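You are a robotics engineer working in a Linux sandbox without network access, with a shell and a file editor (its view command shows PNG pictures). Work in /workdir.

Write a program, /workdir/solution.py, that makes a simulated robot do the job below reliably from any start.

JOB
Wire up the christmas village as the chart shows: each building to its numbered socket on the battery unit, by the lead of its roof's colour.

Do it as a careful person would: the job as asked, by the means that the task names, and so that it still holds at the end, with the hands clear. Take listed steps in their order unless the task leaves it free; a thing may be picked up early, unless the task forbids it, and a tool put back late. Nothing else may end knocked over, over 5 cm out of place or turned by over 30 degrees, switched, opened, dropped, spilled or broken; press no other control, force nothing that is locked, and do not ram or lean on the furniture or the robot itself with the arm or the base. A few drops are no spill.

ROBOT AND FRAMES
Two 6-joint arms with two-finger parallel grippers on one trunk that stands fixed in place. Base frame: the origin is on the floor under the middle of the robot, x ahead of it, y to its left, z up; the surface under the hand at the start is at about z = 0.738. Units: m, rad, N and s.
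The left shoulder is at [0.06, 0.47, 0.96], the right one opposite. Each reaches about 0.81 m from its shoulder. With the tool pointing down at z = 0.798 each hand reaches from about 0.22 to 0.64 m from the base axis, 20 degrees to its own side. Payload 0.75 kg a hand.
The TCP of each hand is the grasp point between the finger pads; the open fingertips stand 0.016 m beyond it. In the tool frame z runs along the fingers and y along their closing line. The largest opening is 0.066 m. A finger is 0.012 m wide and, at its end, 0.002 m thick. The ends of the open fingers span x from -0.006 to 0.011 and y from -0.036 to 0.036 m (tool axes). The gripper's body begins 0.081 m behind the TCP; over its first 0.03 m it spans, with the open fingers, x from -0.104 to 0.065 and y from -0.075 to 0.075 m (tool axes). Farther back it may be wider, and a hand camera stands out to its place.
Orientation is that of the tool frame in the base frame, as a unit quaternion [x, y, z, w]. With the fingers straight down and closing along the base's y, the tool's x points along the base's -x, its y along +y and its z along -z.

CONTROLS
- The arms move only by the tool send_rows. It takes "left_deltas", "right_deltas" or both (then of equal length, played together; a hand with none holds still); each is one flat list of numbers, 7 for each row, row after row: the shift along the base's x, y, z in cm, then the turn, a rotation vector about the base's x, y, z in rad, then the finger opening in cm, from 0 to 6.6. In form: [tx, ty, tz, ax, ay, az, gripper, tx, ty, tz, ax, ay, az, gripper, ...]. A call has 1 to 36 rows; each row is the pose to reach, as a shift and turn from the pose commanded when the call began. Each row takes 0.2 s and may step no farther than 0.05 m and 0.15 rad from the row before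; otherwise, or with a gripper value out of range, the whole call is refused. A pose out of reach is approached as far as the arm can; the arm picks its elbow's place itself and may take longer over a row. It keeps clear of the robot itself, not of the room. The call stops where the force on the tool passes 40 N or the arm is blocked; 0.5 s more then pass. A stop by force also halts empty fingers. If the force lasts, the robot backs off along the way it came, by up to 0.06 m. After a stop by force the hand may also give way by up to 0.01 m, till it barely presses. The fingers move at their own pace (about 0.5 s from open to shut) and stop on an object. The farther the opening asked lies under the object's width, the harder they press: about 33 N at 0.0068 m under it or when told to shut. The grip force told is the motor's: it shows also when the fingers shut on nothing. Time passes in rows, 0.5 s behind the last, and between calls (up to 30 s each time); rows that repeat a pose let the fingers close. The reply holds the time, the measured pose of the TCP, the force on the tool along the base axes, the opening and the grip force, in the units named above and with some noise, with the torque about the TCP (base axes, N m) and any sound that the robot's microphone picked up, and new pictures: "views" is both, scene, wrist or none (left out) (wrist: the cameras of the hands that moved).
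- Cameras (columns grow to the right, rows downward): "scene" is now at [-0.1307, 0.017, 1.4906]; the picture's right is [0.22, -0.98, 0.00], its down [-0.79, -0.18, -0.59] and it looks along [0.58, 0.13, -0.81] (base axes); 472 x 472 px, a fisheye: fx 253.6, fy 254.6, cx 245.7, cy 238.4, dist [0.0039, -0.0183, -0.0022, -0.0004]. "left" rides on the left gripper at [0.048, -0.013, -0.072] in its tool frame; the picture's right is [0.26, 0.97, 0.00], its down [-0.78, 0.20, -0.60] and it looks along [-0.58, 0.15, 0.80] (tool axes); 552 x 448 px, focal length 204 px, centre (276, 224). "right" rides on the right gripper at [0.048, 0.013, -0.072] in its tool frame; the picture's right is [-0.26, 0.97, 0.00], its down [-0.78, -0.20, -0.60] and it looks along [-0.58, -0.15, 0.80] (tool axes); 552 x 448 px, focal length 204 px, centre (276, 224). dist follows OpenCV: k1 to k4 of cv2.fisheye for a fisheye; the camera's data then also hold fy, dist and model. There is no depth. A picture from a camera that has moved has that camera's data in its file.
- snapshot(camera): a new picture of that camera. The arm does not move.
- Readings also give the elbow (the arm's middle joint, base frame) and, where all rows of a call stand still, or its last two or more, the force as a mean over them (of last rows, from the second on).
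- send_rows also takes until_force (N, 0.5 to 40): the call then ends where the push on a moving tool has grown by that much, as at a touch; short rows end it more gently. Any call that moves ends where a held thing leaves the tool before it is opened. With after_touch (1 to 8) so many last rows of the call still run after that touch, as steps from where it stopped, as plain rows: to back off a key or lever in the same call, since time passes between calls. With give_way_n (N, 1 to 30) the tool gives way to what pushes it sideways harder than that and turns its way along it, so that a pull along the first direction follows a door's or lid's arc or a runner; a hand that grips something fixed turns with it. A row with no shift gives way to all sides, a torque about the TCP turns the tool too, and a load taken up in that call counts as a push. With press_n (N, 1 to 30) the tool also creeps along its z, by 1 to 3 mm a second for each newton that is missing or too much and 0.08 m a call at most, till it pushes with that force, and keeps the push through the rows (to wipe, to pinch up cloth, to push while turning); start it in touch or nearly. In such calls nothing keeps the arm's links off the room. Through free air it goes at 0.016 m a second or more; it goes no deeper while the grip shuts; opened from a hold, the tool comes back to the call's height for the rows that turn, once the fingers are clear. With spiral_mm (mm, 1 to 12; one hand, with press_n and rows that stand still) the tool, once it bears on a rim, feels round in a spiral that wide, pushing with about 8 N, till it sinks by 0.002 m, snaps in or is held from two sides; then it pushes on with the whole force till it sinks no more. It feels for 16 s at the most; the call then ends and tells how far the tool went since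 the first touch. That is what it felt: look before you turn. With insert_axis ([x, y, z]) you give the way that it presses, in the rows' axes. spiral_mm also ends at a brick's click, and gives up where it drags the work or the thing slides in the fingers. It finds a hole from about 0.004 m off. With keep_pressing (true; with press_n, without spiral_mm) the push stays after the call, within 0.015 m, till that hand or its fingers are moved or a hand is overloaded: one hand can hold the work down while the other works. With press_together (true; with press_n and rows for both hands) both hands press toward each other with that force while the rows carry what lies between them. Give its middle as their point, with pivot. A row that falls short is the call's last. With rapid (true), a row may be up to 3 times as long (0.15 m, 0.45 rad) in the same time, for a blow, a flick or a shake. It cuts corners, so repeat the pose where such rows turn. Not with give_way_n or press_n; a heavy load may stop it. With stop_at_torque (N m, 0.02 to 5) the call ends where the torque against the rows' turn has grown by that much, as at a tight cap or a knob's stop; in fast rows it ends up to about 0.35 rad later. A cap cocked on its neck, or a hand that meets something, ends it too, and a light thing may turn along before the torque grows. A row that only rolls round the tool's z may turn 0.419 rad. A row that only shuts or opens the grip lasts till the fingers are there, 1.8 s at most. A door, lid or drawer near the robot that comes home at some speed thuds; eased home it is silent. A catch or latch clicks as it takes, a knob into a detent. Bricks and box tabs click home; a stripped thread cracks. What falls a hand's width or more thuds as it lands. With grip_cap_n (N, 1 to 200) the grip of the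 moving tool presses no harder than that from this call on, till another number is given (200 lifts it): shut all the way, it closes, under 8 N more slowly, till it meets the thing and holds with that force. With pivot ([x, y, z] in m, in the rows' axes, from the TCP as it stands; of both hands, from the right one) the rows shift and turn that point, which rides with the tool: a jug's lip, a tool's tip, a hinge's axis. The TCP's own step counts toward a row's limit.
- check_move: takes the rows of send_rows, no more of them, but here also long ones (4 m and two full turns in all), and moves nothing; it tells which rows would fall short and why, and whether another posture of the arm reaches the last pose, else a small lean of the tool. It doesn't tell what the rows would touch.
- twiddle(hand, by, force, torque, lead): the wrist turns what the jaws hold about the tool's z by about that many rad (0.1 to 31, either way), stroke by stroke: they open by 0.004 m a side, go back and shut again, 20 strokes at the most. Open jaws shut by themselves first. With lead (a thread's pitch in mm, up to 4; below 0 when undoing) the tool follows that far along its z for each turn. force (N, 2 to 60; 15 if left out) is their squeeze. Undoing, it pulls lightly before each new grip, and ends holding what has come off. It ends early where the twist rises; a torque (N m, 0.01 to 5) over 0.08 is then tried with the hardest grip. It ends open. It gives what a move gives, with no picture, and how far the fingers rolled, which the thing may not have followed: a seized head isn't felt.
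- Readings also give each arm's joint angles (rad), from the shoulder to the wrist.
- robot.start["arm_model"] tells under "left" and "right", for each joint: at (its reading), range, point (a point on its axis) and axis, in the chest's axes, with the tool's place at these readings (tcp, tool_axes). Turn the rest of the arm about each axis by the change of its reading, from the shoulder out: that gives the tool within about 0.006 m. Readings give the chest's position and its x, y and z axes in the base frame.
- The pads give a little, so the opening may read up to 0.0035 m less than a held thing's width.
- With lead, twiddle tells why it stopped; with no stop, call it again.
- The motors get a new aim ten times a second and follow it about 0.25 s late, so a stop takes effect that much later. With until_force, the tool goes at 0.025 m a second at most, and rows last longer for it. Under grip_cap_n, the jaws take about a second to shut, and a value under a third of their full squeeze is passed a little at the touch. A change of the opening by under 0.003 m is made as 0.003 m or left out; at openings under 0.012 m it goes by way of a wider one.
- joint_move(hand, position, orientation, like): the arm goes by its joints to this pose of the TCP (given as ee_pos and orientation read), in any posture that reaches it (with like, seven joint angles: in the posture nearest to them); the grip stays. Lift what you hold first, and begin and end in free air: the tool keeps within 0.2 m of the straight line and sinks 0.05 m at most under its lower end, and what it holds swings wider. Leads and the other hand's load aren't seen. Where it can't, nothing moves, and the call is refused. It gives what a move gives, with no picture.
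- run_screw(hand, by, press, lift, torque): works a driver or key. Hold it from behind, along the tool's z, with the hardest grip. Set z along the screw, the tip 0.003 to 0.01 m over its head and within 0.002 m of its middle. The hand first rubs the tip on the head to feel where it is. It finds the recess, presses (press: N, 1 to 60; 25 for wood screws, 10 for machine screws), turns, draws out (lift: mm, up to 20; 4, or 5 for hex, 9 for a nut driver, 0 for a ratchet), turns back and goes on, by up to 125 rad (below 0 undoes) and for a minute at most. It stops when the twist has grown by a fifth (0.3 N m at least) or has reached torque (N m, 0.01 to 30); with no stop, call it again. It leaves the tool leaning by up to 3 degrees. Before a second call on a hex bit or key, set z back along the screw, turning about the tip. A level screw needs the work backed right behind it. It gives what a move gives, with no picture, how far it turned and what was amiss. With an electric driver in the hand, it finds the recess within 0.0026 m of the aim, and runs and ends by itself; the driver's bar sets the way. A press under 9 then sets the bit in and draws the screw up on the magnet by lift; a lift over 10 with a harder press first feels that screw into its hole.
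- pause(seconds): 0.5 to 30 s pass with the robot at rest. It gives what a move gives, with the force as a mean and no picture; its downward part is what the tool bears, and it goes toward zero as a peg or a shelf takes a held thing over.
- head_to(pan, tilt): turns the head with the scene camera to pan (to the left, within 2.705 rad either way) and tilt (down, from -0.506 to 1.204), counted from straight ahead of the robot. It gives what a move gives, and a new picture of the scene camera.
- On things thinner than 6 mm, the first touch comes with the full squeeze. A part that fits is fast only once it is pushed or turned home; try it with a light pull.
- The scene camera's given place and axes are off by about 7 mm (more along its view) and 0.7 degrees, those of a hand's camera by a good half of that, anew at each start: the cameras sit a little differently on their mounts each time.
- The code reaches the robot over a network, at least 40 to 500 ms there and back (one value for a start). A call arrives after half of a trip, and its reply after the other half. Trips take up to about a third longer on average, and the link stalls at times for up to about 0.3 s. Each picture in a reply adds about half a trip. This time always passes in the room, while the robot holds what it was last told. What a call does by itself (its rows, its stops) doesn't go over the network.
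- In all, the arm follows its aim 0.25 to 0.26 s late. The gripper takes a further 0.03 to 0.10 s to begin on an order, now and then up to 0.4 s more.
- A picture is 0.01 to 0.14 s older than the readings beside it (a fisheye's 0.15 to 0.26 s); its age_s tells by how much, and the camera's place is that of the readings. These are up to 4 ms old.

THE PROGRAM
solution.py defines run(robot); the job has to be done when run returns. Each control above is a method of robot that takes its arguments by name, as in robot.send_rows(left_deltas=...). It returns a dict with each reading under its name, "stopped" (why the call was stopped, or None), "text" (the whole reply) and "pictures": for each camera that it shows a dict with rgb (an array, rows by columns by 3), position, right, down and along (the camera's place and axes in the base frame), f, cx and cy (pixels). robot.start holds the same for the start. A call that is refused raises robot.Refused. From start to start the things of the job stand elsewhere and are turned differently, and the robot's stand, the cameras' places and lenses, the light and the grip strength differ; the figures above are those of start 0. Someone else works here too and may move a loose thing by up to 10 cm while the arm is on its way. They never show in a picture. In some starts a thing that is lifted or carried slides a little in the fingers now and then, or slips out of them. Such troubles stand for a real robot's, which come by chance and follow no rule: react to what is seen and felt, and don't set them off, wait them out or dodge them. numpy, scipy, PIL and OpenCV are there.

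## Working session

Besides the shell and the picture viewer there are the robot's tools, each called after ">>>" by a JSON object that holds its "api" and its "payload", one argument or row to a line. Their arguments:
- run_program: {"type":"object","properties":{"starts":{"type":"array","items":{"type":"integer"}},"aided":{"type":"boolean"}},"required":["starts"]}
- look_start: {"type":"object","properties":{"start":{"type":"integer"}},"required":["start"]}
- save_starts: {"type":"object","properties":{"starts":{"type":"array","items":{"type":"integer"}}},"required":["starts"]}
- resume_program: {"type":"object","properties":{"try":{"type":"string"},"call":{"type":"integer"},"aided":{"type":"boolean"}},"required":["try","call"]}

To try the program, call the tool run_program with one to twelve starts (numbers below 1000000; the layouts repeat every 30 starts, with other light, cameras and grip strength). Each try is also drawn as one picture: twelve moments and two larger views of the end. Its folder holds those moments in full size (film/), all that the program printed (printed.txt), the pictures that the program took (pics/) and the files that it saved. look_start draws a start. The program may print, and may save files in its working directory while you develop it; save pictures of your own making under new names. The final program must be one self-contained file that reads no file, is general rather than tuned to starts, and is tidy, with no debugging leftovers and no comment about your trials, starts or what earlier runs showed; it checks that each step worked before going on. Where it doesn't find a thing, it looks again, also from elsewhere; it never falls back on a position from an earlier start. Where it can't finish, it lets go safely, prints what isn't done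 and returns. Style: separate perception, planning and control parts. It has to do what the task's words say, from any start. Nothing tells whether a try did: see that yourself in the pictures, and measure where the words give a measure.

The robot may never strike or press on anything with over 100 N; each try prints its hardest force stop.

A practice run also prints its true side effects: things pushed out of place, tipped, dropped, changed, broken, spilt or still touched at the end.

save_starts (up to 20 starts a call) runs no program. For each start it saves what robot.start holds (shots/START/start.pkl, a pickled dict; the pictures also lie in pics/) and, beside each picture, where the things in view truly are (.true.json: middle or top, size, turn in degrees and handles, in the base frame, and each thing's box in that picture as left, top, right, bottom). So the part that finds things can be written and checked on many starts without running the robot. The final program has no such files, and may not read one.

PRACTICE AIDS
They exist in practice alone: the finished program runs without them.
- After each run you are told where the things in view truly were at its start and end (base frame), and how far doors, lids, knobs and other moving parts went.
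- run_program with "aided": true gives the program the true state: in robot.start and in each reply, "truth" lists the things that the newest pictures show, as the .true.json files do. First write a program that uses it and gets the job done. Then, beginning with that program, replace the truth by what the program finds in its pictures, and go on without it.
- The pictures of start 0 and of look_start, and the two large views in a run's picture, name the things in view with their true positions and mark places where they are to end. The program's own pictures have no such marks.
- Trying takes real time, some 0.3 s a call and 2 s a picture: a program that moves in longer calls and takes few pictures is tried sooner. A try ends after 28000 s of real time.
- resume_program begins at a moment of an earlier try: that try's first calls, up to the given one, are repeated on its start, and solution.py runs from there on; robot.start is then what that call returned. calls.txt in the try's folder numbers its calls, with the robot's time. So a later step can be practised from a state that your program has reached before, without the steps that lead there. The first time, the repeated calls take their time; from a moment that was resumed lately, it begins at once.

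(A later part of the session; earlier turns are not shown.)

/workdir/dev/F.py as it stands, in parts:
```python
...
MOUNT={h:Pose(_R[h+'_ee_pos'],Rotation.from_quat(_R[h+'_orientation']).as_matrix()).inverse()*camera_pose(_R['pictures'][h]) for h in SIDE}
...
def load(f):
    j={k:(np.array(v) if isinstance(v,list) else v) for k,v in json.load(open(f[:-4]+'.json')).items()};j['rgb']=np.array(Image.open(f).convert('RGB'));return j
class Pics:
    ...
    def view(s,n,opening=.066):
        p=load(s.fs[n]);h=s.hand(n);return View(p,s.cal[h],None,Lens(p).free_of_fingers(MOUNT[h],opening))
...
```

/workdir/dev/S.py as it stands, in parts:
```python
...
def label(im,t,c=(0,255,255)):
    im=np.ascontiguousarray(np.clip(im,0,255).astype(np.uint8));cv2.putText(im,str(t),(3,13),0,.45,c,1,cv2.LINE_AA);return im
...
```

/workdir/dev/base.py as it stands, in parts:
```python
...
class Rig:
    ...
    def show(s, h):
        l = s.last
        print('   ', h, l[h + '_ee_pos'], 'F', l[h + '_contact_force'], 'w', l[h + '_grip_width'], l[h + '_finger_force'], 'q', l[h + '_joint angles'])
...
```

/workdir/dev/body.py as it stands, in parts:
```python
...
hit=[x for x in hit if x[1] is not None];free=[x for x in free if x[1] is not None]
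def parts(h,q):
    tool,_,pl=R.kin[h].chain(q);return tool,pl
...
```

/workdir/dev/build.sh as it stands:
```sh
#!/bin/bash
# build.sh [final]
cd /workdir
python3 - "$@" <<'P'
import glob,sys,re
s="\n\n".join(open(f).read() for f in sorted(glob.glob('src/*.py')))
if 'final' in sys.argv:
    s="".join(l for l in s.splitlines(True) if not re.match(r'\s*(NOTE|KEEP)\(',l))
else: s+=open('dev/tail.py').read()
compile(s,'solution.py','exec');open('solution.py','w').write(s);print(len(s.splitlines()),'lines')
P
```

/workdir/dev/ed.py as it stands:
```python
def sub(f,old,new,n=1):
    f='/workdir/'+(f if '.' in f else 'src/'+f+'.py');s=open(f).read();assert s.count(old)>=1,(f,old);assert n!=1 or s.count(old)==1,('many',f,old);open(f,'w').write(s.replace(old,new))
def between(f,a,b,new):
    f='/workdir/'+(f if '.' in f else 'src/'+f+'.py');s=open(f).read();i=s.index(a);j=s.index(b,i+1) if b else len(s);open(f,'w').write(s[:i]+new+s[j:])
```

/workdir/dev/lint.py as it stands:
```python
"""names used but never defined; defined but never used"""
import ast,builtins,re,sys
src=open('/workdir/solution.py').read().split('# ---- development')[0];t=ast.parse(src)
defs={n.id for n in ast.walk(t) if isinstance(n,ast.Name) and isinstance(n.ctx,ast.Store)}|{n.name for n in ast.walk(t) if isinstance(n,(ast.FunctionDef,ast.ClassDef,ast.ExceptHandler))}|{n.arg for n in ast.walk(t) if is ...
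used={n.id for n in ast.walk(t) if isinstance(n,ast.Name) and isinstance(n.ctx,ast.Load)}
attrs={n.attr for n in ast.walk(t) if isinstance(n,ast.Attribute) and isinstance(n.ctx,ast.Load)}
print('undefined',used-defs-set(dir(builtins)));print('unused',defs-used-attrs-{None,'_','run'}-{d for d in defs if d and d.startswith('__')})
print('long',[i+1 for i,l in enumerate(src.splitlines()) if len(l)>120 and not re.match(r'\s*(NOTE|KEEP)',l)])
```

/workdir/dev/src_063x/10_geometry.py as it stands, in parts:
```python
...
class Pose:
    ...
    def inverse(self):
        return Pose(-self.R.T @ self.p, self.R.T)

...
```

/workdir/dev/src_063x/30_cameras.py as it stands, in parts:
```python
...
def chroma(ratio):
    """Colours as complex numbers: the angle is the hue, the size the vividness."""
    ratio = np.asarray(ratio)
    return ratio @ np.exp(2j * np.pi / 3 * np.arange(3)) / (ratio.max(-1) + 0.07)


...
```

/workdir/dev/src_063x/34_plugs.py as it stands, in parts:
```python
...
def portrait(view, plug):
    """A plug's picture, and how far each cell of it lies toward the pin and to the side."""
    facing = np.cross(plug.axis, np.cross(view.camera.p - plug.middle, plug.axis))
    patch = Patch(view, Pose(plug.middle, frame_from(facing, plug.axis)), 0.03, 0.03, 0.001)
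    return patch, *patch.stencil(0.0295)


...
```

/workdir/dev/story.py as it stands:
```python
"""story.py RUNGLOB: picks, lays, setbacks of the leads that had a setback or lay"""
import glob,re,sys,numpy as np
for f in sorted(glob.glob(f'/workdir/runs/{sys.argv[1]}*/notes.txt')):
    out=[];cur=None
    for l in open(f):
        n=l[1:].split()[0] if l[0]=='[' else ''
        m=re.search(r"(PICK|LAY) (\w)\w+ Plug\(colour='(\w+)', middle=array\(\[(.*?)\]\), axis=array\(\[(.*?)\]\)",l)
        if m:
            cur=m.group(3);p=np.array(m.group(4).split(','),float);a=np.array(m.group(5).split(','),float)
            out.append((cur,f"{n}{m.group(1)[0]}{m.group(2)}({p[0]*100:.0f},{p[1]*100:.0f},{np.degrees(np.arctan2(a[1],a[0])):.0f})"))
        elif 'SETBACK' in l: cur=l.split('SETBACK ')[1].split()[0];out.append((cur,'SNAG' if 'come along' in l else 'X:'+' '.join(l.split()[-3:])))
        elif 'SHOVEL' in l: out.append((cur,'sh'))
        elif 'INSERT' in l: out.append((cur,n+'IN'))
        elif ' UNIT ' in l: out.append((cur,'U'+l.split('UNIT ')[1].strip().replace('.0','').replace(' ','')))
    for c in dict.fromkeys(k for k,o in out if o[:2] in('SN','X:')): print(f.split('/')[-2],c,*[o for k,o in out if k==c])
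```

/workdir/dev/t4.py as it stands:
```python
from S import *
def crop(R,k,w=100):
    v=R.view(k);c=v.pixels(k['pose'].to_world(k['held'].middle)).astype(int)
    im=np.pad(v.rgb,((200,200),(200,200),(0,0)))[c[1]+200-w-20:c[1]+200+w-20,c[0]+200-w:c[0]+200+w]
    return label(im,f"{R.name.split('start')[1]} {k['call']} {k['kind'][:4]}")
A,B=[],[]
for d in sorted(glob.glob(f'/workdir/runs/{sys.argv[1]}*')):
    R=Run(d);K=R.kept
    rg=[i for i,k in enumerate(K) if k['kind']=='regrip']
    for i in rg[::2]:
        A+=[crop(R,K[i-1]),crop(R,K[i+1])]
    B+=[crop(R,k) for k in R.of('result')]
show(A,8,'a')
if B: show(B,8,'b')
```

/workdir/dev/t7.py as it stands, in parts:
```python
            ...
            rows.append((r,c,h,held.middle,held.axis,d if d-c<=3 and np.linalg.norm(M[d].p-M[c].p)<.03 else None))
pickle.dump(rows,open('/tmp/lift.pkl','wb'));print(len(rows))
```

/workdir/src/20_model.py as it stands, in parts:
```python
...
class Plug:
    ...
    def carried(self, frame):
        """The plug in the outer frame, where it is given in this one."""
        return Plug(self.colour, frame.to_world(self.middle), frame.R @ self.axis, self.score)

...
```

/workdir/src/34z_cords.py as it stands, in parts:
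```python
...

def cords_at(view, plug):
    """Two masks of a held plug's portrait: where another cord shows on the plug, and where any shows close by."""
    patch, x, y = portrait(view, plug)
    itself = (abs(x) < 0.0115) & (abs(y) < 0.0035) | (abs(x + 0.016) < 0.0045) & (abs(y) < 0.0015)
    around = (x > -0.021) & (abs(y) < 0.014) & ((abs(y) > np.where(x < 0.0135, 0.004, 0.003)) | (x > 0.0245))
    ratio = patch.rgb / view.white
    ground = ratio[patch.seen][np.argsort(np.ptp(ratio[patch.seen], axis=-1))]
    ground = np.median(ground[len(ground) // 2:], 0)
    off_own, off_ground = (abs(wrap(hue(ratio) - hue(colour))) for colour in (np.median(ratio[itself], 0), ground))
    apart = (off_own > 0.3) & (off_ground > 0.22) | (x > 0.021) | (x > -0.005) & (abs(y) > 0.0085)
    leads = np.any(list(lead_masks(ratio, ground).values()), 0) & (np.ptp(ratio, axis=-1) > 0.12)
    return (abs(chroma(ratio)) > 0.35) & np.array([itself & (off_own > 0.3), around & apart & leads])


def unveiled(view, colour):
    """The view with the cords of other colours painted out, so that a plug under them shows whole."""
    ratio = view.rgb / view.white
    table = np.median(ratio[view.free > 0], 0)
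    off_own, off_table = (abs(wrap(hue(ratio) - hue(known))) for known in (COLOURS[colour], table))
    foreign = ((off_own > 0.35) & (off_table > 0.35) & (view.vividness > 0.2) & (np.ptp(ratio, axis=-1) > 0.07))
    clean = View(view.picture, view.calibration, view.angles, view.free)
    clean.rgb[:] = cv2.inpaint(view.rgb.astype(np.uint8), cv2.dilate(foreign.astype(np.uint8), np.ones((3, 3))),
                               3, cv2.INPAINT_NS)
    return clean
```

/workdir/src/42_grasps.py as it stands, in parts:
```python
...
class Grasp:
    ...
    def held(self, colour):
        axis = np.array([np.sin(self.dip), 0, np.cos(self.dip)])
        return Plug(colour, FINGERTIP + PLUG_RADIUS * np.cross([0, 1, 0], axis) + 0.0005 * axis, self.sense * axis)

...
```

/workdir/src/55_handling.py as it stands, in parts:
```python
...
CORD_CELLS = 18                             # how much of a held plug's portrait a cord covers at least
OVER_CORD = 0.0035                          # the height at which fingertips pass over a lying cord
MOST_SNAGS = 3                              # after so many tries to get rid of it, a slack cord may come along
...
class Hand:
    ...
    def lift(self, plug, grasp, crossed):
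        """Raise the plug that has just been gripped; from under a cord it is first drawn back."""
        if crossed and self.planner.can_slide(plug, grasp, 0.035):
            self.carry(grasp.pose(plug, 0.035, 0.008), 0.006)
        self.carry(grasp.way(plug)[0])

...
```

```bash
cd /workdir/dev; python - <<'P'
from ed import *
sub('34z_cords','''    return (abs(chroma(ratio)) > 0.35) & np.array([itself & (off_own > 0.3), around & apart & leads])
''','''    shaded = (x < -0.013) & (abs(y) < 0.007) & (np.minimum(off_own, off_ground) > 1) & (abs(chroma(ratio)) > 0.22)
    vivid = abs(chroma(ratio)) > 0.35
    return np.array([vivid & itself & (off_own > 0.3), vivid & around & apart & leads | shaded])
''')
sub('55_handling','OVER_CORD = 0.0035 ','OVER_CORD = 0.005  ')
P
cat > t8.py <<'P'
from F import *
import inspect
src=open('/workdir/src/34z_cords.py').read();i=src.index('def cords_at');exec(src[i:src.index('def unveiled')].replace('def cords_at','def parts').replace('leads | shaded]','leads, shaded]'))
rows=pickle.load(open('/tmp/lift.pkl','rb'));PP={};out=[]
for r,c,h,m,ax,d in rows:
    P=PP.get(r) or PP.setdefault(r,Pics(r));v=P.view(c,.011);held=Plug('x',m,ax);pl=held.carried(v.camera*MOUNT[h].inverse());S=parts(v,pl)
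    im=np.clip(portrait(v,pl)[0].rgb*220/v.white,0,255);mk=im*.3;mk[S[1]]=255;mk[S[0]]=(255,0,255);mk[S[2]]=(0,255,255)
    out.append((S[2].sum(),S[1].sum(),label(cv2.resize(np.hstack([255*(im[::-1,10:51]/255)**.7,mk[::-1,14:47]]),None,fx=2,fy=2,interpolation=cv2.INTER_NEAREST),f'{r[-3:]}:{c} {S[2].sum()}')))
n=np.array([o[:2] for o in out]);print(len(n),[(t,(n[:,0]>t).sum()) for t in (0,3,6,10,18,30,50)],(n[:,1]>18).sum(),(n.sum(1)>18).sum())
out=sorted([o for o in out if o[0]>8],key=lambda o:-o[0]);show([o[2] for o in out][:96],12)
P
time python t8.py
```

```text
694 [(0, np.int64(150)), (3, np.int64(92)), (6, np.int64(69)), (10, np.int64(58)), (18, np.int64(47)), (30, np.int64(20)), (50, np.int64(3))] 152 179
real	0m10.542s
user	0m10.301s
sys	0m0.257s
```

View /workdir/dev/v/a.png

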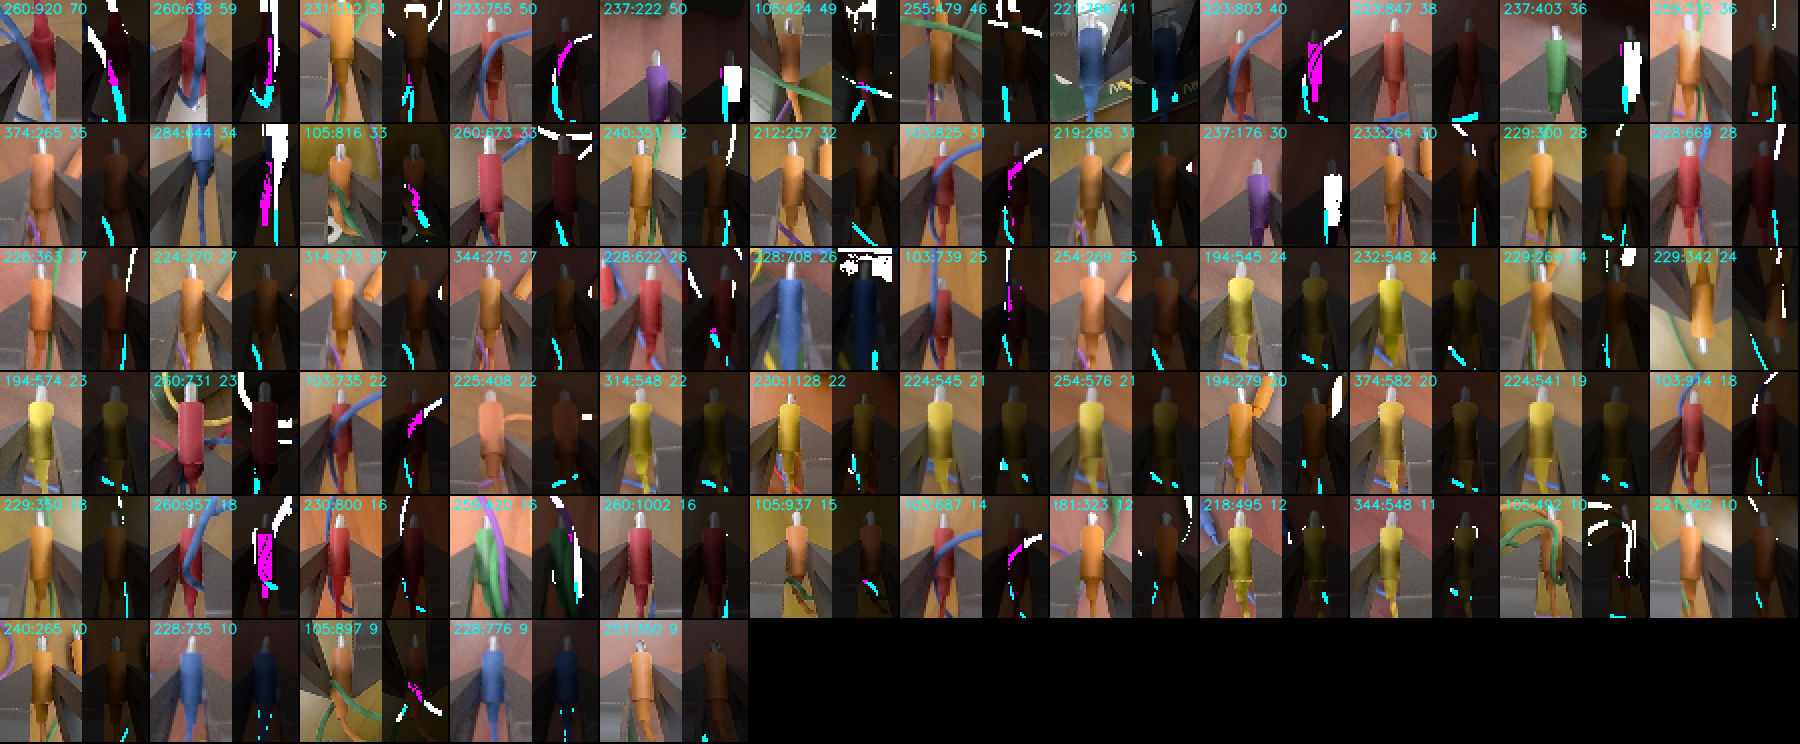

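```bash
cd /workdir/dev; ./build.sh; python lint.py
```

```text
2515 lines
undefined {'NOTE', '_tilt', 'KEEP'}
unused set()
long []
```

>>> {"api": "run_program", "payload": {
  "starts": [401,410,416,409,413,405,394,391,404,406,402,408]
}}

```text
start 401: the program ran to its end; ended at 1217 s after 770 calls; force stops 0; side effects: none; picture: runs/066_start401/film.png
truly, at the start (base frame, m): red lead middle [0.318, 0.346, 0.746]; red plug middle [0.323, 0.187, 0.75], turned 175.0 degrees; blue lead middle [0.435, 0.381, 0.746]; blue plug middle [0.389, 0.245, 0.75], turned 169.0 degrees; blue plug middle [0.427, 0.238, 0.75], turned 169.0 degrees; yellow lead middle [0.513, 0.385, 0.746]; yellow plug middle [0.504, 0.245, 0.75], turned 173.0 degrees; yellow plug middle [0.54, 0.241, 0.75], turned 173.0 degrees; green lead middle [0.305, -0.165, 0.746]; green plug middle [0.248, -0.033, 0.75], turned 16.0 degrees; green plug middle [0.284, -0.023, 0.75], turned 16.0 degrees; orange lead middle [0.231, -0.241, 0.746]; orange plug middle [0.247, -0.098, 0.75], turned -14.0 degrees; orange plug middle [0.284, -0.107, 0.75], turned -16.0 degrees; purple lead middle [0.419, -0.298, 0.746]; purple plug middle [0.423, -0.139, 0.75], turned -9.0 degrees
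truly, at the end (base frame, m): red lead middle [0.475, 0.255, 0.795]; red plug middle [0.425, 0.071, 0.793], turned 87.0 degrees; red plug middle [0.583, 0.349, 0.776], turned 108.0 degrees; blue lead middle [0.512, 0.263, 0.792]; blue plug middle [0.435, 0.151, 0.793], turned 65.0 degrees; blue plug middle [0.584, 0.223, 0.775], turned 95.0 degrees; yellow lead middle [0.453, 0.112, 0.822]; yellow plug middle [0.413, -0.008, 0.793], turned -22.0 degrees; yellow plug middle [0.544, 0.108, 0.776], turned 101.0 degrees; green lead middle [0.494, -0.059, 0.813]; green plug middle [0.43, 0.111, 0.794], turned 124.0 degrees; green plug middle [0.52, -0.043, 0.775], turned 111.0 degrees; orange lead middle [0.459, -0.148, 0.805]; orange plug middle [0.515, -0.18, 0.776], turned 30.0 degrees; purple lead middle [0.444, -0.176, 0.781]; purple plug middle [0.419, 0.032, 0.795], turned 100.0 degrees
12 of 12 plugs are home in their sockets.

start 410: the program ran to its end; ended at 1566 s after 819 calls; force stops 0; side effects: none; picture: runs/066_start410/film.png
truly, at the start (base frame, m): red lead middle [0.425, 0.209, 0.741]; red plug middle [0.325, 0.084, 0.744], turned 150.0 degrees; red plug middle [0.359, 0.066, 0.744], turned 148.0 degrees; blue lead middle [0.414, 0.298, 0.74]; blue plug middle [0.391, 0.154, 0.744], turned 175.0 degrees; blue plug middle [0.431, 0.155, 0.744], turned 175.0 degrees; yellow lead middle [0.487, 0.282, 0.74]; yellow plug middle [0.486, 0.138, 0.744], turned -174.0 degrees; yellow plug middle [0.523, 0.143, 0.744], turned -173.0 degrees; green lead middle [0.286, -0.284, 0.738]; green plug middle [0.347, -0.153, 0.744], turned -33.0 degrees; green plug middle [0.378, -0.174, 0.744], turned -33.0 degrees; orange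 lead middle [0.402, -0.39, 0.74]; orange plug middle [0.418, -0.247, 0.744], turned -14.0 degrees; orange plug middle [0.455, -0.256, 0.744], turned -14.0 degrees; purple lead middle [0.503, -0.434, 0.74]
truly, at the end (base frame, m): red lead middle [0.519, 0.155, 0.791]; blue lead middle [0.505, 0.2, 0.781]; blue plug middle [0.497, 0.057, 0.787], turned 45.0 degrees; blue plug middle [0.577, 0.182, 0.77], turned 104.0 degrees; yellow lead middle [0.538, 0.051, 0.802]; yellow plug middle [0.473, -0.101, 0.787], turned 28.0 degrees; yellow plug middle [0.597, 0.047, 0.769], turned 76.0 degrees; green lead middle [0.521, -0.123, 0.811]; green plug middle [0.612, -0.112, 0.769], turned 104.0 degrees; orange lead middle [0.536, -0.265, 0.785]; orange plug middle [0.467, -0.141, 0.788], turned 123.0 degrees; orange plug middle [0.61, -0.279, 0.769], turned 77.0 degrees; purple lead middle [0.528, -0.272, 0.769]; purple plug middle [0.628, -0.412, 0.769], turned 74.0 degrees; model bakery middle [0.586, 0.327, 0.793], turned -98.0 degrees
12 of 12 plugs are home in their sockets.

start 416: the program ran to its end; ended at 1190 s after 728 calls; force stops 0; side effects: none; picture: runs/066_start416/film.png
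truly, at the start (base frame, m): red lead middle [0.274, 0.364, 0.734]; red plug middle [0.29, 0.206, 0.745], turned -166.0 degrees; red plug middle [0.327, 0.215, 0.745], turned -166.0 degrees; blue lead middle [0.464, 0.372, 0.741]; blue plug middle [0.431, 0.232, 0.745], turned 174.0 degrees; blue plug middle [0.47, 0.228, 0.745], turned 174.0 degrees; yellow lead middle [0.523, 0.349, 0.741]; yellow plug middle [0.503, 0.206, 0.745], turned 180.0 degrees; yellow plug middle [0.54, 0.205, 0.745], turned 180.0 degrees; green lead middle [0.377, -0.34, 0.742]; green plug middle [0.301, -0.217, 0.745], turned 24.0 degrees; green plug middle [0.336, -0.202, 0.745], turned 25.0 degrees; orange lead middle [0.236, -0.185, 0.704]; orange plug middle [0.29, -0.064, 0.745], turned -43.0 degrees; orange plug middle [0.32, -0.09, 0.745], turned -40.0 degrees; purple lead middle [0.422, -0.32, 0.742]
truly, at the end (base frame, m): red lead middle [0.516, 0.233, 0.783]; blue lead middle [0.524, 0.228, 0.784]; blue plug middle [0.589, 0.234, 0.771], turned 101.0 degrees; yellow lead middle [0.55, 0.077, 0.79]; yellow plug middle [0.619, 0.086, 0.771], turned 72.0 degrees; green lead middle [0.54, -0.077, 0.801]; green plug middle [0.602, -0.05, 0.771], turned 102.0 degrees; orange lead middle [0.511, -0.212, 0.783]; orange plug middle [0.482, -0.087, 0.789], turned 95.0 degrees; orange plug middle [0.588, -0.223, 0.772], turned 160.0 degrees; purple lead middle [0.55, -0.156, 0.792]; purple plug middle [0.616, -0.348, 0.771], turned 82.0 degrees
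12 of 12 plugs are home in their sockets.

start 409: the program ran to its end; ended at 1214 s after 715 calls; force stops 0; side effects: none; picture: runs/066_start409/film.png
truly, at the start (base frame, m): red lead middle [0.276, 0.247, 0.74]; red plug middle [0.305, 0.091, 0.743], turned -176.0 degrees; blue lead middle [0.337, 0.319, 0.74]; blue plug middle [0.34, 0.175, 0.743], turned -171.0 degrees; blue plug middle [0.378, 0.181, 0.743], turned -171.0 degrees; yellow lead middle [0.45, 0.281, 0.74]; yellow plug middle [0.43, 0.138, 0.743], turned 179.0 degrees; yellow plug middle [0.466, 0.138, 0.743], turned 179.0 degrees; green lead middle [0.32, -0.275, 0.741]; green plug middle [0.249, -0.15, 0.743], turned 23.0 degrees; green plug middle [0.284, -0.135, 0.743], turned 23.0 degrees; orange lead middle [0.382, -0.362, 0.742]; orange plug middle [0.314, -0.222, 0.743], turned 22.0 degrees; orange plug middle [0.353, -0.236, 0.744], turned 19.0 degrees; purple lead middle [0.396, -0.399, 0.741]; purple plug middle [0.406, -0.239, 0.743], turned -12.0 degrees
truly, at the end (base frame, m): red lead middle [0.442, 0.196, 0.788]; red plug middle [0.393, -0.009, 0.787], turned 86.0 degrees; red plug middle [0.559, 0.33, 0.769], turned 108.0 degrees; blue lead middle [0.45, 0.195, 0.783]; blue plug middle [0.391, 0.071, 0.787], turned 68.0 degrees; blue plug middle [0.521, 0.179, 0.77], turned 95.0 degrees; yellow lead middle [0.475, 0.029, 0.79]; yellow plug middle [0.397, -0.089, 0.787], turned 32.0 degrees; yellow plug middle [0.531, 0.027, 0.769], turned 77.0 degrees; green lead middle [0.438, -0.115, 0.807]; green plug middle [0.393, 0.031, 0.787], turned 130.0 degrees; green plug middle [0.517, -0.118, 0.769], turned 86.0 degrees; orange lead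 middle [0.448, -0.262, 0.785]; orange plug middle [0.398, -0.129, 0.788], turned 139.0 degrees; purple lead middle [0.418, -0.248, 0.779]; purple plug middle [0.396, -0.049, 0.788], turned 113.0 degrees
12 of 12 plugs are home in their sockets.

start 413: the program ran to its end; ended at 1592 s after 912 calls; force stops 0; side effects: none; picture: runs/066_start413/film.png
truly, at the start (base frame, m): red lead middle [0.282, 0.257, 0.739]; red plug middle [0.226, 0.108, 0.743], turned 166.0 degrees; red plug middle [0.262, 0.099, 0.743], turned 166.0 degrees; blue lead middle [0.358, 0.328, 0.739]; blue plug middle [0.34, 0.185, 0.743], turned -180.0 degrees; blue plug middle [0.378, 0.185, 0.743], turned -180.0 degrees; yellow lead middle [0.442, 0.302, 0.739]; yellow plug middle [0.435, 0.162, 0.743], turned 176.0 degrees; yellow plug middle [0.471, 0.159, 0.743], turned 176.0 degrees; green lead middle [0.246, -0.328, 0.739]; green plug middle [0.241, -0.184, 0.743], turned -5.0 degrees; green plug middle [0.278, -0.187, 0.743], turned -5.0 degrees; orange lead middle [0.445, -0.404, 0.74]; orange plug middle [0.371, -0.274, 0.743], turned 24.0 degrees; orange plug middle [0.406, -0.272, 0.743], turned 18.0 degrees; purple lead middle [0.479, -0.424, 0.739]
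truly, at the end (base frame, m): red lead middle [0.417, 0.203, 0.788]; red plug middle [0.389, -0.004, 0.786], turned 108.0 degrees; red plug middle [0.505, 0.336, 0.769], turned 102.0 degrees; blue lead middle [0.438, 0.207, 0.782]; blue plug middle [0.379, 0.076, 0.786], turned 69.0 degrees; blue plug middle [0.526, 0.209, 0.769], turned 95.0 degrees; yellow lead middle [0.462, 0.036, 0.789]; yellow plug middle [0.399, -0.083, 0.786], turned 3.0 degrees; yellow plug middle [0.482, 0.063, 0.769], turned 17.0 degrees; green lead middle [0.444, -0.107, 0.799]; green plug middle [0.384, 0.036, 0.786], turned 136.0 degrees; green plug middle [0.525, -0.094, 0.769], turned 76.0 degrees; orange lead middle [0.502, -0.2, 0.781]; orange plug middle [0.404, -0.122, 0.787], turned 76.0 degrees; purple lead middle [0.432, -0.175, 0.78]; purple plug middle [0.394, -0.043, 0.787], turned 98.0 degrees
12 of 12 plugs are home in their sockets.

start 405: the program ran to its end; ended at 1212 s after 764 calls; force stops 0; side effects: none; picture: runs/066_start405/film.png
truly, at the start (base frame, m): red lead middle [0.388, 0.23, 0.74]; red plug middle [0.343, 0.077, 0.742], turned 172.0 degrees; red plug middle [0.38, 0.071, 0.742], turned 177.0 degrees; blue lead middle [0.426, 0.218, 0.738]; blue plug middle [0.426, 0.075, 0.742], turned -179.0 degrees; blue plug middle [0.463, 0.079, 0.742], turned -173.0 degrees; yellow lead middle [0.523, 0.261, 0.738]; yellow plug middle [0.499, 0.119, 0.742], turned 178.0 degrees; yellow plug middle [0.536, 0.118, 0.742], turned 178.0 degrees; green lead middle [0.313, -0.431, 0.738]; green plug middle [0.34, -0.289, 0.742], turned -18.0 degrees; green plug middle [0.375, -0.3, 0.742], turned -18.0 degrees; orange lead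 middle [0.403, -0.302, 0.74]; orange plug middle [0.337, -0.178, 0.742], turned 23.0 degrees; orange plug middle [0.372, -0.163, 0.742], turned 23.0 degrees; purple lead middle [0.454, -0.454, 0.738]
truly, at the end (base frame, m): red lead middle [0.519, 0.113, 0.786]; red plug middle [0.471, -0.095, 0.786], turned 67.0 degrees; red plug middle [0.63, 0.247, 0.769], turned 111.0 degrees; blue lead middle [0.54, 0.107, 0.786]; blue plug middle [0.479, -0.016, 0.786], turned 56.0 degrees; blue plug middle [0.622, 0.113, 0.768], turned 86.0 degrees; yellow lead middle [0.501, -0.043, 0.782]; yellow plug middle [0.465, -0.175, 0.787], turned -43.0 degrees; yellow plug middle [0.602, -0.012, 0.768], turned 52.0 degrees; green lead middle [0.512, -0.185, 0.803]; green plug middle [0.476, -0.056, 0.786], turned 104.0 degrees; green plug middle [0.572, -0.176, 0.769], turned 83.0 degrees; orange lead middle [0.518, -0.328, 0.79]; orange plug middle [0.462, -0.215, 0.787], turned -102.0 degrees; purple lead middle [0.505, -0.34, 0.766]; purple plug middle [0.469, -0.135, 0.786], turned 93.0 degrees
12 of 12 plugs are home in their sockets.

start 394: the program ran to its end; ended at 1378 s after 816 calls; force stops 0; side effects: none; picture: runs/066_start394/film.png
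truly, at the start (base frame, m): red lead middle [0.335, 0.267, 0.739]; red plug middle [0.283, 0.116, 0.742], turned 168.0 degrees; red plug middle [0.32, 0.11, 0.742], turned 168.0 degrees; blue lead middle [0.402, 0.3, 0.739]; blue plug middle [0.375, 0.164, 0.742], turned 162.0 degrees; blue plug middle [0.412, 0.154, 0.742], turned 179.0 degrees; yellow lead middle [0.497, 0.283, 0.739]; yellow plug middle [0.46, 0.153, 0.742], turned 154.0 degrees; yellow plug middle [0.493, 0.137, 0.742], turned 154.0 degrees; green lead middle [0.268, -0.336, 0.739]; green plug middle [0.294, -0.194, 0.742], turned -3.0 degrees; orange lead middle [0.399, -0.401, 0.739]; orange plug middle [0.351, -0.266, 0.743], turned 10.0 degrees; orange plug middle [0.386, -0.259, 0.743], turned 4.0 degrees; purple lead middle [0.371, -0.418, 0.74]; purple plug middle [0.45, -0.284, 0.743], turned -35.0 degrees
truly, at the end (base frame, m): red lead middle [0.484, 0.142, 0.786]; red plug middle [0.432, -0.064, 0.786], turned 85.0 degrees; red plug middle [0.58, 0.263, 0.768], turned 125.0 degrees; blue lead middle [0.508, 0.149, 0.787]; blue plug middle [0.421, 0.015, 0.786], turned 70.0 degrees; blue plug middle [0.562, 0.133, 0.768], turned 85.0 degrees; yellow lead middle [0.443, -0.057, 0.805]; yellow plug middle [0.443, -0.144, 0.786], turned -29.0 degrees; yellow plug middle [0.542, -0.021, 0.769], turned 58.0 degrees; green lead middle [0.452, -0.173, 0.79]; green plug middle [0.427, -0.025, 0.786], turned 111.0 degrees; green plug middle [0.557, -0.177, 0.768], turned 49.0 degrees; orange lead middle [0.469, -0.319, 0.767]; orange plug middle [0.449, -0.183, 0.786], turned 129.0 degrees; purple lead middle [0.448, -0.321, 0.769]; purple plug middle [0.438, -0.104, 0.786], turned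 107.0 degrees
12 of 12 plugs are home in their sockets.

start 391: the program ran to its end; ended at 1160 s after 715 calls; force stops 0; side effects: none; picture: runs/066_start391/film.png
truly, at the start (base frame, m): red lead middle [0.264, 0.224, 0.748]; red plug middle [0.221, 0.071, 0.752], turned 171.0 degrees; red plug middle [0.258, 0.065, 0.752], turned 171.0 degrees; blue lead middle [0.407, 0.24, 0.748]; blue plug middle [0.353, 0.122, 0.752], turned 138.0 degrees; blue plug middle [0.382, 0.096, 0.752], turned 138.0 degrees; yellow lead middle [0.46, 0.223, 0.748]; yellow plug middle [0.426, 0.083, 0.752], turned 173.0 degrees; yellow plug middle [0.462, 0.079, 0.752], turned 173.0 degrees; green lead middle [0.29, -0.464, 0.748]; green plug middle [0.234, -0.332, 0.752], turned 16.0 degrees; green plug middle [0.27, -0.321, 0.752], turned 16.0 degrees; orange lead middle [0.351, -0.429, 0.748]; orange plug middle [0.322, -0.288, 0.752], turned 4.0 degrees; orange plug middle [0.359, -0.286, 0.752], turned 1.0 degrees; purple lead middle [0.384, -0.487, 0.749]
truly, at the end (base frame, m): red lead middle [0.419, 0.119, 0.795]; red plug middle [0.383, -0.093, 0.796], turned 92.0 degrees; red plug middle [0.524, 0.256, 0.778], turned 99.0 degrees; blue lead middle [0.434, 0.102, 0.795]; blue plug middle [0.369, -0.014, 0.796], turned 64.0 degrees; blue plug middle [0.526, 0.088, 0.778], turned 101.0 degrees; yellow lead middle [0.456, -0.051, 0.793]; yellow plug middle [0.397, -0.171, 0.797], turned 81.0 degrees; yellow plug middle [0.52, -0.075, 0.778], turned 47.0 degrees; green lead middle [0.414, -0.189, 0.815]; green plug middle [0.376, -0.053, 0.796], turned 147.0 degrees; green plug middle [0.51, -0.205, 0.778], turned 49.0 degrees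; orange lead middle [0.438, -0.337, 0.792]; orange plug middle [0.404, -0.21, 0.796], turned 122.0 degrees; orange plug middle [0.497, -0.333, 0.778], turned 83.0 degrees; purple lead middle [0.442, -0.336, 0.775]
12 of 12 plugs are home in their sockets.

start 404: the program ran to its end; ended at 1438 s after 826 calls; force stops 0; side effects: none; picture: runs/066_start404/film.png
truly, at the start (base frame, m): red lead middle [0.217, 0.283, 0.712]; red plug middle [0.296, 0.158, 0.748], turned -138.0 degrees; red plug middle [0.324, 0.183, 0.748], turned -136.0 degrees; blue lead middle [0.41, 0.427, 0.744]; blue plug middle [0.401, 0.282, 0.748], turned -176.0 degrees; blue plug middle [0.439, 0.288, 0.748], turned -170.0 degrees; yellow lead middle [0.46, 0.423, 0.744]; yellow plug middle [0.475, 0.28, 0.748], turned -175.0 degrees; yellow plug middle [0.51, 0.288, 0.748], turned -165.0 degrees; green lead middle [0.294, -0.154, 0.744]; green plug middle [0.294, -0.01, 0.748], turned -7.0 degrees; green plug middle [0.331, -0.014, 0.748], turned -7.0 degrees; orange lead middle [0.483, -0.27, 0.744]; orange plug middle [0.422, -0.143, 0.748], turned 15.0 degrees; orange plug middle [0.456, -0.126, 0.748], turned 15.0 degrees; purple lead middle [0.512, -0.256, 0.744]
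truly, at the end (base frame, m): red lead middle [0.503, 0.305, 0.785]; red plug middle [0.462, 0.096, 0.791], turned 111.0 degrees; red plug middle [0.591, 0.437, 0.773], turned 35.0 degrees; blue lead middle [0.49, 0.286, 0.783]; blue plug middle [0.582, 0.301, 0.774], turned 105.0 degrees; blue plug middle [0.439, 0.173, 0.792], turned 127.0 degrees; yellow lead middle [0.52, 0.174, 0.794]; yellow plug middle [0.485, 0.02, 0.791], turned 64.0 degrees; yellow plug middle [0.596, 0.182, 0.773], turned 89.0 degrees; green lead middle [0.542, 0.022, 0.791]; green plug middle [0.451, 0.135, 0.791], turned 108.0 degrees; green plug middle [0.604, 0.052, 0.773], turned 74.0 degrees; orange lead middle [0.559, -0.151, 0.797]; orange plug middle [0.496, -0.019, 0.791], turned 130.0 degrees; orange plug middle [0.596, -0.111, 0.773], turned 84.0 degrees; purple lead middle [0.552, -0.1, 0.783]
12 of 12 plugs are home in their sockets.

start 406: the program ran to its end; ended at 1471 s after 869 calls; force stops 0; side effects: none; picture: runs/066_start406/film.png
truly, at the start (base frame, m): red lead middle [0.352, 0.206, 0.744]; red plug middle [0.305, 0.062, 0.747], turned 160.0 degrees; red plug middle [0.34, 0.049, 0.747], turned 160.0 degrees; blue lead middle [0.37, 0.315, 0.743]; blue plug middle [0.381, 0.171, 0.747], turned -168.0 degrees; blue plug middle [0.419, 0.179, 0.747], turned -168.0 degrees; yellow lead middle [0.511, 0.308, 0.743]; yellow plug middle [0.48, 0.167, 0.747], turned 175.0 degrees; yellow plug middle [0.517, 0.164, 0.747], turned 175.0 degrees; green lead middle [0.278, -0.34, 0.743]; green plug middle [0.244, -0.2, 0.747], turned 6.0 degrees; green plug middle [0.282, -0.197, 0.747], turned 4.0 degrees; orange lead middle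 [0.316, -0.369, 0.744]; orange plug middle [0.327, -0.231, 0.747], turned 0.0 degrees; orange plug middle [0.361, -0.229, 0.747], turned -11.0 degrees; purple lead middle [0.406, -0.384, 0.743]
truly, at the end (base frame, m): red lead middle [0.49, 0.168, 0.797]; blue lead middle [0.528, 0.173, 0.798]; blue plug middle [0.579, 0.155, 0.773], turned 98.0 degrees; yellow lead middle [0.516, 0.014, 0.791]; yellow plug middle [0.438, -0.104, 0.791], turned 17.0 degrees; yellow plug middle [0.58, 0.026, 0.773], turned 67.0 degrees; green lead middle [0.463, -0.113, 0.807]; green plug middle [0.528, -0.098, 0.774], turned 146.0 degrees; orange lead middle [0.49, -0.258, 0.78]; orange plug middle [0.442, -0.144, 0.791], turned 124.0 degrees; orange plug middle [0.563, -0.256, 0.773], turned 74.0 degrees; purple lead middle [0.463, -0.27, 0.778]; purple plug middle [0.435, -0.064, 0.791], turned 99.0 degrees; purple plug middle [0.556, -0.402, 0.773], turned 60.0 degrees; model mill middle [0.591, -0.42, 0.805], turned -117.0 degrees
12 of 12 plugs are home in their sockets.

start 402: the program ran to its end; ended at 1065 s after 670 calls; force stops 0; side effects: none; picture: runs/066_start402/film.png
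truly, at the start (base frame, m): red lead middle [0.402, 0.251, 0.745]; red plug middle [0.346, 0.109, 0.747], turned 157.0 degrees; red plug middle [0.381, 0.094, 0.747], turned 158.0 degrees; blue lead middle [0.392, 0.352, 0.743]; blue plug middle [0.403, 0.208, 0.747], turned -168.0 degrees; blue plug middle [0.441, 0.216, 0.747], turned -168.0 degrees; yellow lead middle [0.483, 0.327, 0.743]; yellow plug middle [0.488, 0.183, 0.747], turned -171.0 degrees; yellow plug middle [0.524, 0.189, 0.747], turned -171.0 degrees; green lead middle [0.435, -0.247, 0.743]; green plug middle [0.339, -0.141, 0.747], turned 35.0 degrees; green plug middle [0.37, -0.117, 0.747], turned 35.0 degrees; orange lead middle [0.456, -0.364, 0.744]; orange plug middle [0.419, -0.219, 0.747], turned 10.0 degrees; orange plug middle [0.458, -0.226, 0.747], turned 12.0 degrees; purple lead middle [0.529, -0.363, 0.743]
truly, at the end (base frame, m): red lead middle [0.497, 0.239, 0.785]; red plug middle [0.48, 0.028, 0.79], turned 74.0 degrees; blue lead middle [0.506, 0.232, 0.79]; blue plug middle [0.486, 0.108, 0.79], turned 28.0 degrees; blue plug middle [0.57, 0.25, 0.772], turned 105.0 degrees; yellow lead middle [0.513, 0.078, 0.81]; yellow plug middle [0.585, 0.085, 0.773], turned 31.0 degrees; green lead middle [0.517, -0.058, 0.809]; green plug middle [0.483, 0.068, 0.79], turned 154.0 degrees; green plug middle [0.582, -0.05, 0.772], turned 96.0 degrees; orange lead middle [0.53, -0.19, 0.785]; orange plug middle [0.473, -0.091, 0.791], turned -163.0 degrees; orange plug middle [0.583, -0.174, 0.774], turned 101.0 degrees; purple lead middle [0.552, -0.206, 0.772]; purple plug middle [0.478, -0.012, 0.79], turned 101.0 degrees; purple plug middle [0.666, -0.321, 0.772], turned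 82.0 degrees
12 of 12 plugs are home in their sockets.

start 408: the program ran to its end; ended at 1250 s after 691 calls; force stops 0; side effects: none; picture: runs/066_start408/film.png
truly, at the start (base frame, m): red lead middle [0.341, 0.39, 0.738]; red plug middle [0.301, 0.234, 0.742], turned 171.0 degrees; red plug middle [0.345, 0.233, 0.742], turned 178.0 degrees; blue lead middle [0.371, 0.285, 0.738]; blue plug middle [0.285, 0.171, 0.742], turned 158.0 degrees; blue plug middle [0.318, 0.15, 0.742], turned 150.0 degrees; yellow lead middle [0.467, 0.418, 0.738]; yellow plug middle [0.483, 0.275, 0.742], turned -166.0 degrees; yellow plug middle [0.519, 0.284, 0.742], turned -166.0 degrees; green lead middle [0.282, -0.25, 0.738]; green plug middle [0.276, -0.106, 0.742], turned -5.0 degrees; green plug middle [0.314, -0.11, 0.742], turned -5.0 degrees; orange lead middle [0.423, -0.319, 0.738]; orange plug middle [0.4, -0.176, 0.742], turned 1.0 degrees; orange plug middle [0.438, -0.176, 0.742], turned 1.0 degrees; purple lead middle [0.502, -0.259, 0.738]
truly, at the end (base frame, m): red lead middle [0.477, 0.288, 0.782]; red plug middle [0.425, 0.083, 0.786], turned 81.0 degrees; red plug middle [0.582, 0.43, 0.768], turned 126.0 degrees; blue lead middle [0.496, 0.28, 0.784]; blue plug middle [0.433, 0.162, 0.785], turned 69.0 degrees; blue plug middle [0.584, 0.289, 0.767], turned 101.0 degrees; yellow lead middle [0.505, 0.117, 0.788]; yellow plug middle [0.419, 0.003, 0.785], turned 34.0 degrees; yellow plug middle [0.533, 0.134, 0.768], turned 28.0 degrees; green lead middle [0.48, -0.018, 0.82]; green plug middle [0.429, 0.123, 0.786], turned 136.0 degrees; green plug middle [0.582, -0.027, 0.767], turned 112.0 degrees; orange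 lead middle [0.496, -0.178, 0.783]; orange plug middle [0.415, -0.037, 0.785], turned 85.0 degrees; orange plug middle [0.57, -0.153, 0.767], turned 89.0 degrees; purple lead middle [0.495, -0.145, 0.777]
12 of 12 plugs are home in their sockets.
```

```bash
cd /workdir; cp -r src dev/src_066; python dev/story.py 066; for d in runs/066_*; do echo == $d $(grep -c PICK $d/notes.txt) picks $(grep -c SUSPECT $d/notes.txt) susp; grep -E "overlaps" $d/notes.txt | sed -E 's/.*\}\)//'; grep -E "REGRIP|SHED|CRASH|ON WALL|TUG|MOVED|TROUBLE|STANDS|DRAW" $d/notes.txt | sed -E "s/\[([0-9]+) [^]]*\] +/\1 /; s/Plug\(colour='([a-z]+)'.*/\1/" | tr '\n' ';'; echo; done; cd dev; python t4.py 066; cat ends.py
```

```text
066_start394 red 643Pl(32,10,-145) 671Ll(35,7,-147) SNAG U[[0,0],[0,0]] 709Pl(35,7,-134) 723IN 754Pl(28,11,-110) 767IN
066_start404 green 314Pr(34,-2,82) 327Lr(35,-14,-122) 344Pl(36,-15,-112) sh X:green plug alone U[[0,0],[0,0]] 387Pr(35,-18,-92) sh 406Lr(39,-16,-69) 421Pl(39,-16,-71) 434IN 469Pr(31,-3,163) 482IN
066_start406 orange 220Pr(36,-23,79) 236IN 306Pr(32,-23,131) sh 340Lr(37,-22,130) SNAG U[[0,0],[0,0]] 369Pr(37,-22,131) sh 403Lr(35,-26,132) SNAG U[[0,0],[0,0]] 432Pr(35,-26,160) 446IN
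066_start406 blue 614Pl(42,18,-78) 642Ll(45,22,-78) SNAG U[[0,0],[0,0]] 675Pl(45,22,-79) 689IN 716Pl(38,17,-84) sh 738IN
066_start410 blue 476Pl(42,16,-92) sh 508Ll(46,22,-97) SNAG U[[0,1],[0,1]] 540Pl(46,22,-98) 559IN 590Pl(41,21,-123) 602IN
066_start410 red X:out of reach U[[0,0],[0,0]] 655Pl(57,28,-11) 673Ll(48,30,-5) SNAG U[[0,0],[0,0]] 705Pl(48,30,-1) sh 727IN 759Pl(36,7,-167) 771IN
066_start413 orange 214Pr(41,-26,119) sh 248Lr(45,-26,99) SNAG U[[0,0],[0,0]] 280Pr(45,-26,96) 309Lr(41,-30,101) SNAG U[[0,0],[0,0]] 341Pr(41,-30,104) 353Lr(43,-24,95) SNAG 372Pr(44,-25,92) sh 396IN 845Pr(34,-26,124) 858IN
066_start416 green 211Pr(32,-18,-179) 239Lr(35,-23,-177) SNAG U[[0,0],[0,0]] 271Pr(34,-23,-161) 284IN 317Pr(30,-19,-160) 330IN
== runs/066_start391 13 picks 0 susp
 ['purple', 'orange', 'green', 'yellow', 'blue', 'red']

== runs/066_start394 14 picks 3 susp
 ['purple', 'orange', 'green', 'yellow', 'blue', 'red']
668 REGRIP 0.0102 [ 0.4 -0.8  5.3];671 SHED red;
== runs/066_start401 12 picks 0 susp
[130 None] overlaps Counter() ['purple', 'green', 'orange', 'yellow', 'blue', 'red']
368 STANDS [-3.4  2.5 16.2] [11.2 -8.8] 0.67 [];392 STANDS [-2.4  2.4 16. ] [ 7.9 -8.3] 0.67 [];417 STANDS [-2.5  2.3 16.5] [ 7.5 -6.8] 0.72 [];
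== runs/066_start402 12 picks 1 susp
 ['purple', 'orange', 'green', 'yellow', 'red', 'blue']

== runs/066_start404 15 picks 5 susp
 ['purple', 'orange', 'green', 'yellow', 'blue', 'red']

== runs/066_start405 14 picks 4 susp
 ['purple', 'orange', 'green', 'yellow', 'blue', 'red']

== runs/066_start406 15 picks 8 susp
 ['purple', 'orange', 'green', 'yellow', 'blue', 'red']
337 REGRIP 0.0099 [0.6 0.8 4.3];340 SHED orange;400 REGRIP 0.0099 [-0.9  0.4  4.6];403 SHED orange;639 REGRIP 0.0099 [-1.2  1.   3.6];642 SHED blue;
== runs/066_start408 12 picks 2 susp
 ['purple', 'orange', 'green', 'yellow', 'red', 'blue']

== runs/066_start409 13 picks 4 susp
 ['purple', 'orange', 'green', 'yellow', 'blue', 'red']

== runs/066_start410 14 picks 7 susp
 ['purple', 'orange', 'green', 'yellow', 'blue', 'red']
505 REGRIP 0.0099 [ 0.6 -0.3  4.5];508 SHED blue;673 SHED red;
== runs/066_start413 15 picks 6 susp
 ['purple', 'orange', 'green', 'yellow', 'blue', 'red']
245 REGRIP 0.0104 [-1.1 -0.6  3.6];248 SHED orange;306 REGRIP 0.0108 [-0.8  0.8  4.5];309 SHED orange;353 SHED orange;763 STANDS [-1.   0.5 14.7] [10.6  3.1] 0.68 [];
== runs/066_start416 13 picks 3 susp
 ['purple', 'green', 'orange', 'yellow', 'blue', 'red']
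236 REGRIP 0.0103 [1.3 0.4 4.9];239 SHED green;
import glob,sys,json,numpy as np
from PIL import Image,ImageDraw
runs=sorted(glob.glob(f'/workdir/runs/{sys.argv[1]}_*'))
for k in range(0,len(runs),3):
    M=Image.new('RGB',(4*480,3*340))
    for j,r in enumerate(runs[k:k+3]):
        fs=sorted(glob.glob(r+'/pics/*.png'),key=lambda f:int(f.split('/')[-1].split('_')[0]))[-4:]
        for i,f in enumerate(fs):
            im=Image.open(f).convert('RGB').crop((116,40,436,267)).resize((480,340),Image.LANCZOS)
            ImageDraw.Draw(im).text((4,4),r.split('/')[-1]+' '+f.split('/')[-1],fill=(255,255,0))
            M.paste(im,(i*480,j*340))
    M.save(f'/workdir/dev/v/end{k//3}.png')
```

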